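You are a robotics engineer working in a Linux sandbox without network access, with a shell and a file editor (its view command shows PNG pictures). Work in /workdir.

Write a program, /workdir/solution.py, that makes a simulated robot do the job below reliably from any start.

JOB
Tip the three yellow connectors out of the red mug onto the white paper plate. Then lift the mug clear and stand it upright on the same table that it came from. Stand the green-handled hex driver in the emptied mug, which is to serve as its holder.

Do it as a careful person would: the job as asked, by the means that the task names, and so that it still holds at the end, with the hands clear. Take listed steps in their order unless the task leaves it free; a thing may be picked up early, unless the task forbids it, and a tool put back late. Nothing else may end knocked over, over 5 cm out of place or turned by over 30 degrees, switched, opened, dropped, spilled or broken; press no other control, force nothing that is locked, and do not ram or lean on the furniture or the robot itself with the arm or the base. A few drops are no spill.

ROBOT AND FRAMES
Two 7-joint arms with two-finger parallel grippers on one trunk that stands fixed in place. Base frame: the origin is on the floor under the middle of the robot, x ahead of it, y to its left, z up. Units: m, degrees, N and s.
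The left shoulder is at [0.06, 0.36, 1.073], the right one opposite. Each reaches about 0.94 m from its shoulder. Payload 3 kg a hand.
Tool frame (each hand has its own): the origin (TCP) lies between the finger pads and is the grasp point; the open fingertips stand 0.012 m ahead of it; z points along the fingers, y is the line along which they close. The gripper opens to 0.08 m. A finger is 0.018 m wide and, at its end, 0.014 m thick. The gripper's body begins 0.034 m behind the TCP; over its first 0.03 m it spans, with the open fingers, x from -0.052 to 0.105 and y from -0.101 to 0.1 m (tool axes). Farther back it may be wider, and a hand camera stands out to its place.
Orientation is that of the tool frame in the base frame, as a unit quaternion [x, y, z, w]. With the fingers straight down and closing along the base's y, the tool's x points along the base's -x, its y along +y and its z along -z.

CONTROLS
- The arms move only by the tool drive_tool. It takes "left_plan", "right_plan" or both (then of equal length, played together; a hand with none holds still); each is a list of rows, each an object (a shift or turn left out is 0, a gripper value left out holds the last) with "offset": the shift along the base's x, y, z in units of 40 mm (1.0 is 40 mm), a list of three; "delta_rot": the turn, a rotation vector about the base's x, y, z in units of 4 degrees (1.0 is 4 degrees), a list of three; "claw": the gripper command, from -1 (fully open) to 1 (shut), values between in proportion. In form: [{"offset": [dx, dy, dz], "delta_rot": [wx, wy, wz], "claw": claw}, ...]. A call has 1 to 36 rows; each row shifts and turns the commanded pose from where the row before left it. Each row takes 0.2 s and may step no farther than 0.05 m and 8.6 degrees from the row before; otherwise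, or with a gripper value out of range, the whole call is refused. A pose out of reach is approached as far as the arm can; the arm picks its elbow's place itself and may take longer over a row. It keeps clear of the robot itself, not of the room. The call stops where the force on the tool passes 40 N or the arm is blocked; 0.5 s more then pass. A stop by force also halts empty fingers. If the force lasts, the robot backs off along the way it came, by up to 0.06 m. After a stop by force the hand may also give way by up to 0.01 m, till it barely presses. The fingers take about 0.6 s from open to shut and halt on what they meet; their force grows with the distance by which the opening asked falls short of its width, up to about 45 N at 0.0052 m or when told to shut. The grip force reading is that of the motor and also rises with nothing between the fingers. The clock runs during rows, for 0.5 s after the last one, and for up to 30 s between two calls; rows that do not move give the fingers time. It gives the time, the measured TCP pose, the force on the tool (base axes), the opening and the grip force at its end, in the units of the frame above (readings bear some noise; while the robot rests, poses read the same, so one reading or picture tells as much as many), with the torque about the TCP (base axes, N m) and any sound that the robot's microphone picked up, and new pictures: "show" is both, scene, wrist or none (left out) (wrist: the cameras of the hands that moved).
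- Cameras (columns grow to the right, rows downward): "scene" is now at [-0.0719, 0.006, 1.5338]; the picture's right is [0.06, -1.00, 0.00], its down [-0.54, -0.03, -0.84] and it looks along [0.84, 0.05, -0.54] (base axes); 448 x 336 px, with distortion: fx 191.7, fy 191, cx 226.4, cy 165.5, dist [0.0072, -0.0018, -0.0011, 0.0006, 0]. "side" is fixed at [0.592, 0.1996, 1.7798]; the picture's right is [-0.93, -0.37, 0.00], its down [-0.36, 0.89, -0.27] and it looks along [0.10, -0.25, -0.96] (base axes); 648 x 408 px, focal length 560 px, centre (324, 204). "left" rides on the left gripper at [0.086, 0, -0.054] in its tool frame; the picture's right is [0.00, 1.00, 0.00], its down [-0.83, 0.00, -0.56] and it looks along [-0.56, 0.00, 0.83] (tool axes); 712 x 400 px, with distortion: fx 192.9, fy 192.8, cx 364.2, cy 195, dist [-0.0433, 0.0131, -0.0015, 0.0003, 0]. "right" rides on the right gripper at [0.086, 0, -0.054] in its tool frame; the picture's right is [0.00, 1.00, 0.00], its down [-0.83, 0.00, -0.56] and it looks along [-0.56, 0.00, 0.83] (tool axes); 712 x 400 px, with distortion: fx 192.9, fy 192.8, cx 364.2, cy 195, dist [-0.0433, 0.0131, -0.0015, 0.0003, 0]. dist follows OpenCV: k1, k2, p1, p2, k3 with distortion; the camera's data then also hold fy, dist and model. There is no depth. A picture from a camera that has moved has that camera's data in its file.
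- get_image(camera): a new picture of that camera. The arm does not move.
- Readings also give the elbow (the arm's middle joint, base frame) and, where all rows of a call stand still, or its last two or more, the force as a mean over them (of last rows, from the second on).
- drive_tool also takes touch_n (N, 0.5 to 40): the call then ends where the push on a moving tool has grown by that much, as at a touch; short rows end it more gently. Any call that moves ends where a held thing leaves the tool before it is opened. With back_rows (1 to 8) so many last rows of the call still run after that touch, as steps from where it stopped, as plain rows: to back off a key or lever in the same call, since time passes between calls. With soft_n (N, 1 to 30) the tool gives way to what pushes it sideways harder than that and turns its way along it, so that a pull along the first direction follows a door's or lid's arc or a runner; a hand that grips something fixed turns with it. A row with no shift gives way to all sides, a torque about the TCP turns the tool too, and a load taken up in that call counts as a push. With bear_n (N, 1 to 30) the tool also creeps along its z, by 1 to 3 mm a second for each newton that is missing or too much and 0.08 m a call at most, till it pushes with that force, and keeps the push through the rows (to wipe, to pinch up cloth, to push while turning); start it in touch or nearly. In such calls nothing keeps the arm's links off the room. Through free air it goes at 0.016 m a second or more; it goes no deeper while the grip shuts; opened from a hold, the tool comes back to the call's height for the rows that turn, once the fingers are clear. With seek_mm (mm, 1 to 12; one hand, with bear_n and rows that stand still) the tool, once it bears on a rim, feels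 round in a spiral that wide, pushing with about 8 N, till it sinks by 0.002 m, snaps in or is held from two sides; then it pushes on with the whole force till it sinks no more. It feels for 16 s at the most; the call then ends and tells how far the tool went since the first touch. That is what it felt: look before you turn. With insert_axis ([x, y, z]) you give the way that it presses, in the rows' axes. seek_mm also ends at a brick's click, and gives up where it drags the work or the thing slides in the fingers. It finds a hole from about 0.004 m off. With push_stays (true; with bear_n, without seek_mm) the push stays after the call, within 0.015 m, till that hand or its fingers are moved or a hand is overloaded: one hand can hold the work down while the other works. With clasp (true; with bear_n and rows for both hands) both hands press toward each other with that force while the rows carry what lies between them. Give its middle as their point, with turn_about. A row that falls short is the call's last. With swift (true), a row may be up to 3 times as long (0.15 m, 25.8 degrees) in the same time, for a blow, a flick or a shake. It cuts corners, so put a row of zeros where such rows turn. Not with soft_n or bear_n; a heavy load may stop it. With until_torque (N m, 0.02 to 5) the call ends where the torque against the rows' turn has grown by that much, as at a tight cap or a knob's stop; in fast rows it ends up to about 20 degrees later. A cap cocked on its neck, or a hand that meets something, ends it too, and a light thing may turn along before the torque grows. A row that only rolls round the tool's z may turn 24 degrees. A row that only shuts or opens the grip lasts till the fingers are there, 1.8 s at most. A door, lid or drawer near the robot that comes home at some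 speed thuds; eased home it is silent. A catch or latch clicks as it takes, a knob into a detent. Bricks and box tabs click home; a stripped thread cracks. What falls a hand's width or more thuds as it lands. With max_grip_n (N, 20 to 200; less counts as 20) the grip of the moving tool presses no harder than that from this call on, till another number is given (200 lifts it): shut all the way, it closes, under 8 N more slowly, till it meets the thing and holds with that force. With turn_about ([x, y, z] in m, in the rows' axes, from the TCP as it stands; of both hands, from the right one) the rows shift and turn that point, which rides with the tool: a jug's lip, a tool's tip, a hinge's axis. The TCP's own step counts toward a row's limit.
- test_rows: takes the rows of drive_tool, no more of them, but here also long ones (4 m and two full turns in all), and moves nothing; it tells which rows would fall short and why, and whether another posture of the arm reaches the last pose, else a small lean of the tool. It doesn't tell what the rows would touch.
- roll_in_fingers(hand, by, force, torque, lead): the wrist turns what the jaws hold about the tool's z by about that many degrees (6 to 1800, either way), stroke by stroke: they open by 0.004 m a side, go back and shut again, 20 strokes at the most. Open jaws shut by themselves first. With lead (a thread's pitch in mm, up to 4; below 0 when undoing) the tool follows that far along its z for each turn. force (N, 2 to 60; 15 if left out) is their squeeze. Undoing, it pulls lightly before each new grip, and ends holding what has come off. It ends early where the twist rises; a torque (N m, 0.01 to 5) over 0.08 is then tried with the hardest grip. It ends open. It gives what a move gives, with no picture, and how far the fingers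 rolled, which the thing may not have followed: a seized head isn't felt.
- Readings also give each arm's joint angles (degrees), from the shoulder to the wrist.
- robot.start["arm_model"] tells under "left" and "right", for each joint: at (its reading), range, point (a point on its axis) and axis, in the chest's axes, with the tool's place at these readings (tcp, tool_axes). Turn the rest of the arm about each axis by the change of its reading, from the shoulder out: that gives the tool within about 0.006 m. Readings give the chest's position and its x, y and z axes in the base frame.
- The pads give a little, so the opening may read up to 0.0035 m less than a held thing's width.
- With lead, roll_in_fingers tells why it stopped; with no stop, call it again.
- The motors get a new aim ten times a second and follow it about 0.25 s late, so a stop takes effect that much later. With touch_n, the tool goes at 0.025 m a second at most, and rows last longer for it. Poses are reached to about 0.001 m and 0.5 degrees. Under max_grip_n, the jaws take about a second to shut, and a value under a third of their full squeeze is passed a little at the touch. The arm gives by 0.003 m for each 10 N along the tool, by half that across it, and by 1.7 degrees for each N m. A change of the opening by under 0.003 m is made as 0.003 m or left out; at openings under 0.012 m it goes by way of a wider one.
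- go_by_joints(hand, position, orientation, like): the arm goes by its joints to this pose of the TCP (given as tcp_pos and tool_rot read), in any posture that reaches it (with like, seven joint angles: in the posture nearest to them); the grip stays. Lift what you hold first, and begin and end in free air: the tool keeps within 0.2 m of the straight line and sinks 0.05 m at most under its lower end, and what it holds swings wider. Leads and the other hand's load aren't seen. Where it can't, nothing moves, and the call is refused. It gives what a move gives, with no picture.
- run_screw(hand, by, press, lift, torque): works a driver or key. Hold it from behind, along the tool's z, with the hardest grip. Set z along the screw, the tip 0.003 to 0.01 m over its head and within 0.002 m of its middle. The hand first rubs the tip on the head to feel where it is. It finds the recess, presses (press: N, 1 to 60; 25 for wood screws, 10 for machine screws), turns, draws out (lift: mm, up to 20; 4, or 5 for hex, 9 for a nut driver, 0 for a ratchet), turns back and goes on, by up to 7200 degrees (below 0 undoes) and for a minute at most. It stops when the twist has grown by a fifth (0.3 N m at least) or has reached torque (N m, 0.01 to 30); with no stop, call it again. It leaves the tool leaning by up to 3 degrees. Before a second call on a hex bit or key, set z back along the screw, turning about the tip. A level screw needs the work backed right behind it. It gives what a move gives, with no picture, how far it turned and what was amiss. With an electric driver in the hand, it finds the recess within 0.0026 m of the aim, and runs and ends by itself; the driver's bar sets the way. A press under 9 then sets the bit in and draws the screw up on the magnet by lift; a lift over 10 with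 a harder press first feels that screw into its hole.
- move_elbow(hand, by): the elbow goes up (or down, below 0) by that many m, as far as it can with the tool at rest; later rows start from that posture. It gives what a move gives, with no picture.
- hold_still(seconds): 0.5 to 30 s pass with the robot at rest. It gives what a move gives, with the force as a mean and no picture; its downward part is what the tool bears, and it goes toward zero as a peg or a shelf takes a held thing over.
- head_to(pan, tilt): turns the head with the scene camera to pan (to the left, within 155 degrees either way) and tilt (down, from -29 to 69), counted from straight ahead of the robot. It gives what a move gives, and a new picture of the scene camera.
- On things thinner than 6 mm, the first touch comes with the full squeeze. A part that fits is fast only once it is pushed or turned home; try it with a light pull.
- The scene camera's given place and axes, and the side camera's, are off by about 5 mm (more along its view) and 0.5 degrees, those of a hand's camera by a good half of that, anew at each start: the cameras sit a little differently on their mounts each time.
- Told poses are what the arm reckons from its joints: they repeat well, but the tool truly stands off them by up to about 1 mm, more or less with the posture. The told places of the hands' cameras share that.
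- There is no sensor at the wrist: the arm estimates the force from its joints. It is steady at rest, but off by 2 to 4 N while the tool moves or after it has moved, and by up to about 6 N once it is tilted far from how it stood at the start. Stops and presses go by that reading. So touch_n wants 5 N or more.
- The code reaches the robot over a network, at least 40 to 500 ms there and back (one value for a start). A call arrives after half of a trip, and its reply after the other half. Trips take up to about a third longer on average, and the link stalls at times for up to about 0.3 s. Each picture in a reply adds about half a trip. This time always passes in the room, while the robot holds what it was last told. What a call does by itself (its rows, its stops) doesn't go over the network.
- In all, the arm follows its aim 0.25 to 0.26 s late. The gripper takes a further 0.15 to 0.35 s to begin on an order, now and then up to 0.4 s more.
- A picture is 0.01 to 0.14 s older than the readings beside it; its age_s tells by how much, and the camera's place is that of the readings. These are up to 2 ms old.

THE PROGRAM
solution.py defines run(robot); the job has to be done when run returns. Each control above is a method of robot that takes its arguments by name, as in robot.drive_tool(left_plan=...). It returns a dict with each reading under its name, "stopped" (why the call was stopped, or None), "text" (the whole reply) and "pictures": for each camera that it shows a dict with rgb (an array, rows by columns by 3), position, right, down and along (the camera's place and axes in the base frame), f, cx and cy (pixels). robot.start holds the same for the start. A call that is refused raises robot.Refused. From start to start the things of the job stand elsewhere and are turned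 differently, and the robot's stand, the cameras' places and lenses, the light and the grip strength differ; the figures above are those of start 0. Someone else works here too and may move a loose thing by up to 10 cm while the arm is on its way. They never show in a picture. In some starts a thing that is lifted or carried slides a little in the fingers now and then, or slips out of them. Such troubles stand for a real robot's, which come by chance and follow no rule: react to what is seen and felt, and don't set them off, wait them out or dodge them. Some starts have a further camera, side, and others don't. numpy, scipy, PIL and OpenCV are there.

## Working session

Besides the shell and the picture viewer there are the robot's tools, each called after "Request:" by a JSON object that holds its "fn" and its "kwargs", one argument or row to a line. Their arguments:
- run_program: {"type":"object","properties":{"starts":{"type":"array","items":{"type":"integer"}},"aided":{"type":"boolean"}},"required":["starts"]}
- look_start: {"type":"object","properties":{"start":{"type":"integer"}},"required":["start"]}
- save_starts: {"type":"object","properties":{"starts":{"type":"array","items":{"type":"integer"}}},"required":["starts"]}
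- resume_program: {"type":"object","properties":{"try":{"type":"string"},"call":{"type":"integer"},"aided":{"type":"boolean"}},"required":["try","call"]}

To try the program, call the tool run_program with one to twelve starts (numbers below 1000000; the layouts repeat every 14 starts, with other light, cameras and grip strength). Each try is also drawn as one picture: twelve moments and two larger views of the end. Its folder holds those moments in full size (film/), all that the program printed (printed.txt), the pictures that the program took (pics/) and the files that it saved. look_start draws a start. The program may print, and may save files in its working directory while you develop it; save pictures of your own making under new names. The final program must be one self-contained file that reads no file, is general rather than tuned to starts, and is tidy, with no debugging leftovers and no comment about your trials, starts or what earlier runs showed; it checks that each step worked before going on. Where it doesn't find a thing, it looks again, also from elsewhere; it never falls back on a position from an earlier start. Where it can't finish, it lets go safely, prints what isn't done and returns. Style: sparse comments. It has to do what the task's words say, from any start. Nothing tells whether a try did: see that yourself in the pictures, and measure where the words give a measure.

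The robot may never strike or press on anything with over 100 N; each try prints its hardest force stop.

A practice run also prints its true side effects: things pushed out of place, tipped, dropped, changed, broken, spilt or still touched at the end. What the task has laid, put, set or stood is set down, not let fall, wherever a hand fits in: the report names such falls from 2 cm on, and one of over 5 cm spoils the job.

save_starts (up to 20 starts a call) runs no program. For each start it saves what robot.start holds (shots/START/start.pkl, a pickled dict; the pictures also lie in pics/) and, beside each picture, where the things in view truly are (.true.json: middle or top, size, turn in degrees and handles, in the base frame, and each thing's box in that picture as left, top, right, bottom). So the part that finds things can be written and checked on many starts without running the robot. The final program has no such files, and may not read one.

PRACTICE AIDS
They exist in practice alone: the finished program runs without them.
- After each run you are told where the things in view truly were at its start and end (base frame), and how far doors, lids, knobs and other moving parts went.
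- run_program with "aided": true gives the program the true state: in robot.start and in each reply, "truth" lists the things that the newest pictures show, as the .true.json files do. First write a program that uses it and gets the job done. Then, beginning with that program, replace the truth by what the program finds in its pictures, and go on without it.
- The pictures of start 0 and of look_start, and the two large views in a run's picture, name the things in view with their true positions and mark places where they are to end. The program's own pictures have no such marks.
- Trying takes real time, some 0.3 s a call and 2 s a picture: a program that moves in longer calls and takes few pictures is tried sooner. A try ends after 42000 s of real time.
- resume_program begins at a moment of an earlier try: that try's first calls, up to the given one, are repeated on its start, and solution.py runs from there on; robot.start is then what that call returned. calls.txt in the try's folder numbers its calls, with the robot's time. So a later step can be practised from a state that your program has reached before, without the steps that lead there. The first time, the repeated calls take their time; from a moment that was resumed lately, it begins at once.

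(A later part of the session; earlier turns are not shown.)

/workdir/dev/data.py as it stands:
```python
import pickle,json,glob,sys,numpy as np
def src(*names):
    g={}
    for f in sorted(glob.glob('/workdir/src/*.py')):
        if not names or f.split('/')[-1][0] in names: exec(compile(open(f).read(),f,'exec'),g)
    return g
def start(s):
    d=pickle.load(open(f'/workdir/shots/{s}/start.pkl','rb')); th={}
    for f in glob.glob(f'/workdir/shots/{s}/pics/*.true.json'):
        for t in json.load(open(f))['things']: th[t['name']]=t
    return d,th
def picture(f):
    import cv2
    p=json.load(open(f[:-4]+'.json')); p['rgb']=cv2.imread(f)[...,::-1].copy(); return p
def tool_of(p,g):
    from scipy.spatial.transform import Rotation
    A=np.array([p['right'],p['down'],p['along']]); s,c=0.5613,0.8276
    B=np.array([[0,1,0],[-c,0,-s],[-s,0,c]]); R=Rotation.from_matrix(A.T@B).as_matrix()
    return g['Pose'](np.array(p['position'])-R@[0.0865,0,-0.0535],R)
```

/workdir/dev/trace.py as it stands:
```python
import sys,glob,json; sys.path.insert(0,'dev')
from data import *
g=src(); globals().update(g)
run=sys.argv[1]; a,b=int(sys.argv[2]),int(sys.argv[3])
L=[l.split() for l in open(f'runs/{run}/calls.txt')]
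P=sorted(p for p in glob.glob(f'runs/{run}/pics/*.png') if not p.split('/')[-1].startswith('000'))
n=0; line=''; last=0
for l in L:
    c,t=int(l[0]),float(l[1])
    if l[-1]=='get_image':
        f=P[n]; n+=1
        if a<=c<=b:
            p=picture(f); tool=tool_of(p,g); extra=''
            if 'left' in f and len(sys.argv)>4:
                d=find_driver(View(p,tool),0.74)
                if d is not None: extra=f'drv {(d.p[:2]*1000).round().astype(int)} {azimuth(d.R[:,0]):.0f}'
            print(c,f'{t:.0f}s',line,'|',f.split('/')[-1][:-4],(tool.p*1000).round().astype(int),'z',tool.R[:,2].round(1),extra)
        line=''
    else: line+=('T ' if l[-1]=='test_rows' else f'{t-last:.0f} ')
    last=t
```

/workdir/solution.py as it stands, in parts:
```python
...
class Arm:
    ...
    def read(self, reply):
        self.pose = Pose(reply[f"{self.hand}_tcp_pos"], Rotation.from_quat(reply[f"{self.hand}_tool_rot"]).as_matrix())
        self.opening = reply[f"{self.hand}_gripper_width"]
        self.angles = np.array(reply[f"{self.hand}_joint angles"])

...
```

```bash
cd /workdir && md5sum solution.py dev/solution_v12.py && for s in 287 288 289 294; do echo "== $s"; cat runs/068_start$s/printed.txt; python3 dev/trace.py 068_start$s 1 200 d | awk -F'|' '{split($1,a," "); print a[1], a[2], $2}' | cut -c1-80; done
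```

```text
7ba8133c623ea1bf9485caeb3f6a488d  solution.py
7ba8133c623ea1bf9485caeb3f6a488d  dev/solution_v12.py
== 287
Setback: it slipped out of the fingers
1 0s  001_left [ 548  230 1123] z [-0.  0. -1.] drv [767 240] -123
2 1s  002_right [ 520 -271 1063] z [-0.  0. -1.] 
7 12s  009_right [533  19 851] z [ 0.8  0.  -0.5] 
10 15s  012_right [557  19 833] z [ 0.8  0.  -0.5] 
12 17s  014_right [572  19 823] z [ 0.8  0.  -0.5] 
14 19s  017_right [596  19 811] z [ 0.8  0.  -0.5] 
16 20s  019_right [595  19 811] z [ 0.8  0.  -0.5] 
19 23s  022_right [595  20 841] z [ 0.8 -0.  -0.6] 
21 26s  025_right [652 -21 842] z [ 0.6 -0.6 -0.6] 
23 31s  027_right [ 737 -128  893] z [ 0.  -0.3 -1. ] 
25 34s  030_right [ 726 -192  877] z [ 0.3  0.4 -0.8] 
27 36s  032_right [ 718 -202  877] z [ 0.4  0.5 -0.8] 
29 39s  034_right [ 708 -215  876] z [ 0.4  0.6 -0.7] 
31 42s  037_right [ 698 -226  872] z [ 0.5  0.7 -0.5] 
33 43s  039_right [ 698 -227  887] z [ 0.5  0.7 -0.5] 
35 47s  041_right [ 741 -166  904] z [ 0.1  0.1 -1. ] 
37 50s  044_right [714 -76 891] z [ 0.1 -0.5 -0.8] 
39 52s  046_right [679 -37 859] z [ 0.4 -0.7 -0.5] 
41 56s  049_right [592  16 848] z [ 0.9  0.  -0.5] 
49 72s  059_left [ 620  299 1070] z [-0. -0. -1.] drv [767 241] -124
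50 72s  060_right [ 621 -299 1072] z [ 0.  0. -1.] 
52 75s  063_left [701  70 947] z [-0.  0. -1.] drv [769 236] -124
55 80s  066_right [ 680 -244  953] z [-0.  0. -1.] 
56 80s  067_left [ 619  300 1071] z [ 0. -0. -1.] drv [768 241] -124
57 80s  069_right [ 680 -244  953] z [-0.  0. -1.] 
61 86s  074_left [723 214 966] z [ 0.1  0.  -1. ] drv [771 242] -123
63 89s  076_left [734 280 966] z [ 0.  -0.1 -1. ] drv [770 242] -123
68 99s  083_left [775 252 863] z [ 0. -0. -1.] drv [770 243] -124
71 102s  086_left [775 252 818] z [ 0.  0. -1.] drv [771 244] -124
73 104s  089_left [776 252 784] z [-0. -0. -1.] drv [773 245] -124
75 106s  091_left [775 252 765] z [-0.  0. -1.] drv [774 247] -123
81 113s  098_left [775 252 807] z [-0.  0. -1.] drv [773 249] 51
86 123s  104_left [ 620  299 1071] z [ 0. -0. -1.] drv [767 244] -128
87 123s  105_right [ 621 -301 1071] z [-0.  0. -1.] 
90 127s  109_left [723 217 967] z [ 0.1  0.  -1. ] drv [771 244] -128
92 130s  111_left [734 282 966] z [ 0.  -0.1 -1. ] drv [769 244] -128
97 141s  118_left [773 254 863] z [-0. -0. -1.] drv [769 244] -128
100 144s  121_left [774 253 819] z [-0.  0. -1.] drv [770 246] -128
102 146s  123_left [775 254 784] z [-0.  0. -1.] drv [772 247] -128
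104 148s  125_left [775 254 765] z [-0. -0. -1.] drv [773 249] -128
109 161s  132_right [ 451  -55 1071] z [ 0.6  0.2 -0.8] 
111 162s  134_right [ 451  -55 1071] z [ 0.6  0.2 -0.8] 
113 163s  136_right [ 451  -55 1071] z [ 0.6  0.2 -0.8] 
115 166s  138_right [ 451  -55 1071] z [ 0.6  0.2 -0.8] 
123 182s  148_left [ 609   81 1045] z [ 0.1 -0.2 -1. ] 
124 182s  149_right [ 451  -55 1071] z [ 0.6  0.2 -0.8] 
== 288
Setback: it slipped out of the fingers
Setback: the driver is not where it was
1 0s  001_left [ 633  137 1049] z [ 0.  0. -1.] drv [749 148] -90
2 1s  002_right [ 506 -328 1081] z [-0.  0. -1.] 
7 14s  009_right [531  20 852] z [ 0.8  0.  -0.5] 
10 16s  012_right [555  20 835] z [ 0.8  0.  -0.5] 
12 18s  014_right [570  20 827] z [ 0.8  0.  -0.5] 
14 20s  017_right [596  21 810] z [ 0.8  0.  -0.5] 
16 22s  019_right [596  21 812] z [ 0.8  0.  -0.5] 
19 25s  022_right [596  21 842] z [ 0.8 -0.  -0.5] 
22 30s  026_right [650 -51 844] z [ 0.6 -0.6 -0.6] 
27 40s  032_left [ 621  299 1072] z [ 0.  0. -1.] drv [748 148] -90
28 40s  033_right [ 621 -299 1072] z [ 0.  0. -1.] 
33 50s  040_right [585  -7 852] z [ 0.7 -0.5 -0.5] 
36 52s  043_right [605 -21 834] z [ 0.7 -0.5 -0.5] 
38 54s  045_right [617 -30 824] z [ 0.7 -0.5 -0.5] 
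40 56s  048_right [638 -44 810] z [ 0.7 -0.5 -0.5] 
42 58s  050_right [638 -43 811] z [ 0.7 -0.5 -0.5] 
45 61s  053_right [638 -42 841] z [ 0.7 -0.5 -0.6] 
47 64s  056_right [688 -93 843] z [ 0.3 -0.8 -0.6] 
49 68s  058_right [ 739 -199  893] z [-0.  -0.1 -1. ] 
51 72s  061_right [ 718 -261  877] z [ 0.4  0.5 -0.8] 
53 74s  063_right [ 712 -269  877] z [ 0.4  0.6 -0.7] 
55 77s  066_right [ 701 -283  876] z [ 0.5  0.7 -0.6] 
57 80s  068_right [ 692 -296  872] z [ 0.5  0.7 -0.4] 
59 82s  070_right [ 692 -296  886] z [ 0.5  0.7 -0.4] 
61 85s  073_right [ 735 -235  905] z [ 0.1  0.2 -1. ] 
63 89s  076_right [ 726 -150  890] z [ 0.  -0.5 -0.8] 
65 91s  078_right [ 706 -111  860] z [ 0.2 -0.8 -0.6] 
67 96s  081_right [574  18 849] z [ 0.9  0.  -0.5] 
75 113s  091_left [ 619  300 1071] z [-0.  0. -1.] drv [749 148] -90
76 113s  092_right [ 620 -299 1071] z [ 0.  0. -1.] 
78 117s  095_left [689  78 948] z [ 0.  0. -1.] drv [748 146] -90
81 122s  098_right [ 672 -307  954] z [-0.  0. -1.] 
82 122s  099_left [ 619  300 1072] z [ 0.  0. -1.] drv [749 147] -90
83 122s  100_right [ 671 -307  954] z [-0.  0. -1.] 
87 128s  105_left [701 128 966] z [ 0.1  0.  -1. ] drv [748 147] -90
89 132s  108_left [721 191 967] z [ 0.  -0.1 -1. ] drv [750 148] -90
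94 140s  114_left [748 158 863] z [ 0. -0. -1.] drv [752 146] -90
97 144s  117_left [751 157 819] z [ 0.  0. -1.] drv [744 110] -91
103 154s  124_left [ 619  300 1071] z [ 0. -0. -1.] drv [727  56] -93
104 154s  125_right [ 621 -300 1071] z [ 0.  0. -1.] 
107 158s  129_left [677  43 967] z [ 0.1  0.  -1. ] drv [726  54] -91
109 162s  131_left [705 103 967] z [ 0.  -0.1 -1. ] drv [729  55] -92
114 172s  137_left [726  86 867] z [ 0.  -0.5 -0.9] drv [727  52] -91
117 176s  141_left [728  83 822] z [-0.  -0.5 -0.9] drv [727  52] -91
119 178s  143_left [728  84 786] z [-0.  -0.5 -0.9] drv [727  53] -91
121 180s  145_left [728  84 768] z [-0.  -0.5 -0.8] drv [727  52] -91
126 192s  151_right [ 440  -47 1071] z [ 0.6  0.2 -0.8] 
128 193s  153_right [ 440  -47 1071] z [ 0.6  0.2 -0.8] 
130 197s  156_right [ 440  -47 1071] z [ 0.6  0.2 -0.8] 
138 209s  165_left [ 598   88 1045] z [ 0.1 -0.2 -1. ] 
139 210s  166_right [ 440  -47 1072] z [ 0.6  0.2 -0.8] 
== 289
Setback: the mug has slid in the fingers
Setback: it slipped out of the fingers
1 0s  001_left [ 581  260 1111] z [ 0.  0. -1.] drv [761 376] 42
2 1s  002_right [ 634 -242 1126] z [ 0.  0. -1.] 
7 13s  009_right [532  72 851] z [ 0.8 -0.  -0.5] 
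10 16s  012_right [553  70 836] z [ 0.8  0.  -0.5] 
12 18s  014_right [569  71 825] z [ 0.8  0.  -0.5] 
14 20s  017_right [594  70 810] z [ 0.8  0.  -0.5] 
16 22s  019_right [595  71 810] z [ 0.8  0.  -0.5] 
19 25s  023_right [594  71 839] z [ 0.8  0.  -0.5] 
26 40s  032_left [ 621  299 1070] z [-0.  0. -1.] drv [762 377] 42
27 40s  033_right [ 621 -299 1070] z [ 0.  0. -1.] 
32 50s  040_right [525  73 850] z [ 0.8 -0.  -0.5] 
35 53s  043_right [547  73 835] z [ 0.8 -0.  -0.5] 
37 55s  045_right [562  73 826] z [ 0.8 -0.  -0.5] 
39 57s  048_right [588  72 810] z [ 0.8 -0.  -0.5] 
41 58s  050_right [588  73 811] z [ 0.8 -0.  -0.5] 
44 62s  054_right [587  72 839] z [ 0.8 -0.  -0.5] 
46 65s  057_right [639  26 842] z [ 0.6 -0.6 -0.6] 
48 70s  059_right [721 -89 890] z [ 0.  -0.2 -1. ] 
50 73s  062_right [ 706 -151  877] z [ 0.3  0.4 -0.8] 
52 75s  064_right [ 696 -167  882] z [ 0.4  0.6 -0.7] 
54 79s  067_right [ 689 -182  880] z [ 0.4  0.7 -0.6] 
56 82s  069_right [ 682 -198  875] z [ 0.4  0.8 -0.5] 
58 84s  072_right [ 682 -198  890] z [ 0.4  0.8 -0.5] 
60 88s  074_right [ 733 -132  910] z [-0.   0.2 -1. ] 
62 91s  077_right [699 -29 896] z [ 0.1 -0.6 -0.8] 
64 94s  079_right [670  16 863] z [ 0.3 -0.8 -0.5] 
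66 98s  082_right [584  74 851] z [ 0.9 -0.  -0.4] 
76 118s  094_left [ 621  299 1069] z [-0.  0. -1.] drv [762 378] 41
77 118s  095_right [ 621 -299 1070] z [ 0.  0. -1.] 
79 121s  098_left [716 124 946] z [-0.  0. -1.] drv [762 373] 42
82 126s  101_right [ 660 -205  951] z [-0.  0. -1.] 
83 127s  102_left [ 621  300 1071] z [ 0. -0. -1.] drv [762 378] 42
84 127s  103_right [ 660 -205  951] z [-0.  0. -1.] 
88 133s  108_left [725 342 966] z [ 0.  0. -1.] drv [764 374] 42
90 137s  111_left [724 408 965] z [ 0.1 -0.  -1. ] drv [764 379] 43
95 147s  117_left [757 368 862] z [ 0.  0. -1.] drv [764 375] 41
98 151s  120_left [758 367 817] z [ 0. -0. -1.] drv [764 375] 42
100 154s  122_left [758 367 783] z [ 0.  0. -1.] drv [764 375] 42
102 155s  125_left [758 368 765] z [ 0. -0. -1.] drv [764 375] 41
107 162s  130_left [758 368 782] z [ 0.  0. -1.] 
112 171s  136_left [ 621  300 1070] z [ 0.  0. -1.] drv [760 377] 39
113 171s  137_right [ 620 -299 1070] z [ 0.  0. -1.] 
116 175s  141_left [724 340 965] z [ 0.1  0.  -1. ] drv [762 374] 39
118 179s  143_left [723 406 966] z [ 0.1 -0.  -1. ] drv [762 378] 40
123 189s  149_left [757 366 863] z [ 0.  0. -1.] drv [762 375] 39
126 192s  152_left [756 367 818] z [-0.  0. -1.] drv [762 374] 39
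128 195s  155_left [756 367 783] z [-0. -0. -1.] drv [762 375] 39
130 197s  157_left [756 367 765] z [ 0.  0. -1.] drv [762 375] 39
135 206s  163_right [ 464   -1 1069] z [ 0.6  0.2 -0.8] 
137 208s  165_right [ 464   -1 1069] z [ 0.6  0.2 -0.8] 
139 211s  167_right [ 464   -1 1069] z [ 0.6  0.2 -0.8] 
147 228s  176_left [ 623  136 1044] z [ 0.1 -0.2 -1. ] 
148 228s  177_right [ 464   -1 1069] z [ 0.6  0.2 -0.8] 
== 294
Setback: it slipped out of the fingers
Setback: it slipped out of the fingers
1 0s  001_left [ 533  313 1091] z [ 0. -0. -1.] drv [792 242] -58
2 1s  002_right [ 500 -149 1113] z [ 0. -0. -1.] 
7 13s  009_right [585  71 846] z [ 0.8  0.  -0.5] 
10 16s  012_right [603  71 835] z [ 0.8  0.  -0.5] 
12 18s  015_right [620  71 824] z [ 0.8  0.  -0.5] 
14 21s  017_right [644  72 809] z [ 0.8  0.  -0.5] 
16 22s  019_right [644  71 810] z [ 0.8  0.  -0.5] 
20 27s  024_right [644  71 841] z [ 0.8  0.  -0.5] 
25 39s  030_left [ 621  298 1071] z [ 0. -0. -1.] drv [794 241] -58
26 39s  031_right [ 621 -298 1070] z [ 0.  0. -1.] 
31 50s  038_right [574  69 851] z [ 0.8 -0.  -0.5] 
34 53s  041_right [595  71 832] z [ 0.8 -0.  -0.6] 
36 55s  044_right [612  71 822] z [ 0.8 -0.  -0.5] 
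38 57s  046_right [635  70 810] z [ 0.8 -0.  -0.5] 
40 58s  048_right [634  70 809] z [ 0.8 -0.  -0.5] 
43 62s  052_right [634  70 840] z [ 0.8 -0.  -0.5] 
46 65s  055_right [634  71 830] z [ 0.8 -0.  -0.5] 
51 77s  062_left [ 620  298 1070] z [ 0.  0. -1.] drv [793 241] -59
52 77s  063_right [ 621 -300 1070] z [ 0.  0. -1.] 
57 88s  070_right [590  76 859] z [ 0.7 -0.1 -0.7] 
60 91s  073_right [607  73 843] z [ 0.7 -0.1 -0.7] 
62 93s  076_right [622  71 830] z [ 0.7 -0.1 -0.7] 
64 95s  078_right [644  69 811] z [ 0.7 -0.1 -0.7] 
66 97s  080_right [645  70 811] z [ 0.7 -0.1 -0.7] 
69 100s  084_right [645  69 840] z [ 0.7 -0.1 -0.7] 
71 104s  087_right [704  47 867] z [ 0.3 -0.4 -0.9] 
73 109s  089_right [773 -51 891] z [ 0.   0.3 -1. ] 
75 112s  092_right [760 -86 879] z [ 0.4  0.6 -0.7] 
77 114s  094_right [752 -97 880] z [ 0.5  0.7 -0.6] 
79 118s  096_right [ 744 -111  879] z [ 0.5  0.7 -0.5] 
81 121s  099_right [ 732 -128  875] z [ 0.5  0.8 -0.3] 
83 123s  101_right [ 732 -127  890] z [ 0.5  0.8 -0.3] 
85 127s  104_right [773 -71 901] z [ 0.2  0.5 -0.9] 
87 130s  106_right [756  -5 906] z [-0. -0. -1.] 
89 133s  109_right [701  50 882] z [ 0.4 -0.4 -0.8] 
91 136s  111_right [673  65 856] z [ 0.6 -0.4 -0.6] 
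93 138s  113_right [643  70 845] z [ 0.8  0.  -0.6] 
101 156s  123_left [ 620  299 1070] z [ 0. -0. -1.] drv [793 241] -58
102 156s  124_right [ 619 -300 1070] z [-0.  0. -1.] 
104 160s  126_left [767 127 945] z [-0. -0. -1.] drv [792 238] -59
107 166s  130_right [ 710 -139  952] z [-0.  0. -1.] 
108 166s  131_left [ 621  299 1070] z [ 0. -0. -1.] drv [793 242] -58
109 166s  132_right [ 710 -139  952] z [-0.  0. -1.] 
113 173s  137_left [749 215 965] z [ 0.1  0.  -1. ] drv [792 240] -59
115 177s  139_left [758 278 966] z [ 0.  -0.1 -1. ] drv [796 238] -59
120 185s  145_left [786 248 862] z [ 0. -0. -1.] drv [797 237] -59
123 189s  149_left [790 245 818] z [ 0. -0. -1.] drv [797 236] -59
125 192s  151_left [789 246 783] z [ 0.  0. -1.] drv [797 236] -59
127 193s  153_left [790 246 764] z [ 0.  0. -1.] drv [797 236] -58
132 205s  159_right [ 518    1 1068] z [ 0.6  0.2 -0.8] 
134 207s  161_right [ 518    1 1068] z [ 0.6  0.2 -0.8] 
136 211s  164_right [ 518    1 1068] z [ 0.6  0.2 -0.8] 
144 227s  173_left [ 673  137 1044] z [ 0.1 -0.2 -1. ] 
145 228s  174_right [ 518    1 1068] z [ 0.6  0.2 -0.8] 
```

```bash
cd /workdir && grep -n "#" solution.py; grep -n "^import\|^from\|open(\|print(\|truth" solution.py; awk 'length>120' solution.py; python3 - <<'EOF'
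import ast,re,collections
s=open('solution.py').read(); t=ast.parse(s)
words=collections.Counter(re.findall(r'\w+',s))
names=[n.name for n in ast.walk(t) if isinstance(n,(ast.FunctionDef,ast.ClassDef))]+[n.id for n in ast.walk(t) if isinstance(n,ast.Name) and isinstance(n.ctx,ast.Store)]
print('used once:',[n for n in set(names) if words[n]==1])
EOF
```

```text
13:# Mug frame: origin under the middle of its foot, z toward the mouth, handle toward -x.
19:PILE_HEIGHT = 0.0155  # above a connector that lies flat on the plate, below the top of a second one
20:CONNECTORS, CONNECTOR_TOP, CONNECTOR_SIDE = 3, 235, 85  # mm^2 of yellow
23:# Driver frame: origin in the middle of its green grip, x toward the tip.
26:# How far the hand leans along the driver and is skewed across it: as a rule, and as a last resort.
30:# Tool frame.
38:# The left hand's x, y and yaw for looking over the table; the right hand mirrors them.
294:    union = sum(np.maximum(drawn, red * (red > 0.6)).sum() for drawn, red in both)  # Its glow is only faintly red.
843:    # Looking
911:            if self.plate_home is None:  # It may have shoved the plate, or lie on it.
922:    # The mug
1109:                self.park_both(*lookout)  # From elsewhere, a way that seemed blocked may show as free.
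1119:    # The plate and the connectors
1211:    # The driver
1374:    # Running
2:import itertools
4:import cv2
5:import numpy as np
6:from scipy.optimize import least_squares, minimize
7:from scipy.spatial import cKDTree
8:from scipy.spatial.transform import Rotation
1097:                    print("Not done: sliding the plate back to its place.")
1418:                print(f"Setback: {why}")
1427:        print("Not done: emptying the mug and standing it down, and standing the driver in it.")
1430:        print("Not done: getting all three connectors onto the plate.")
1432:        print("Not done: standing the driver in the mug.")
used once: ['__matmul__', '__add__']
```

View /workdir/runs/068_start294/film.png

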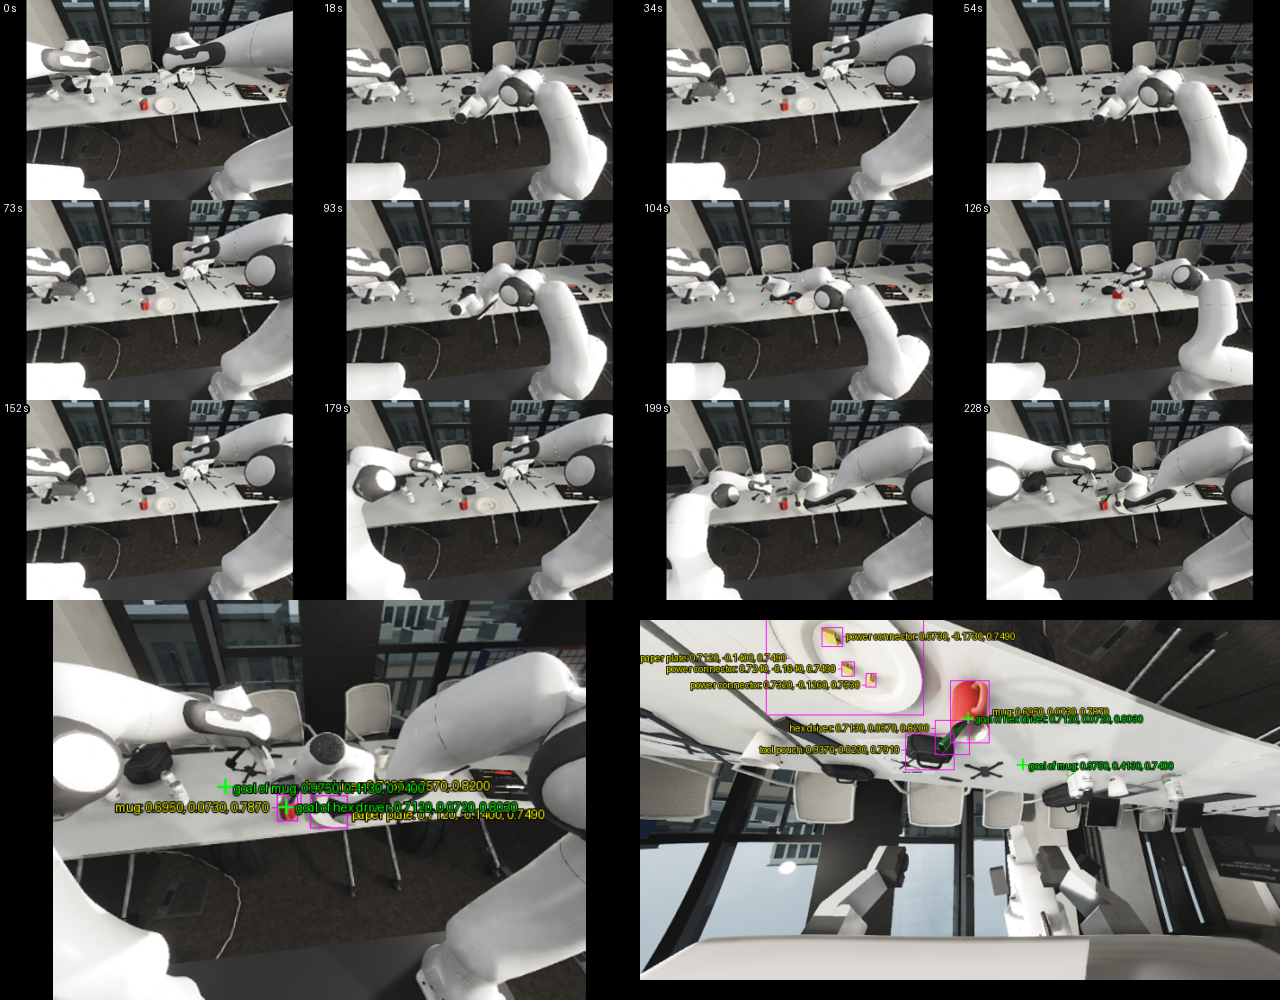

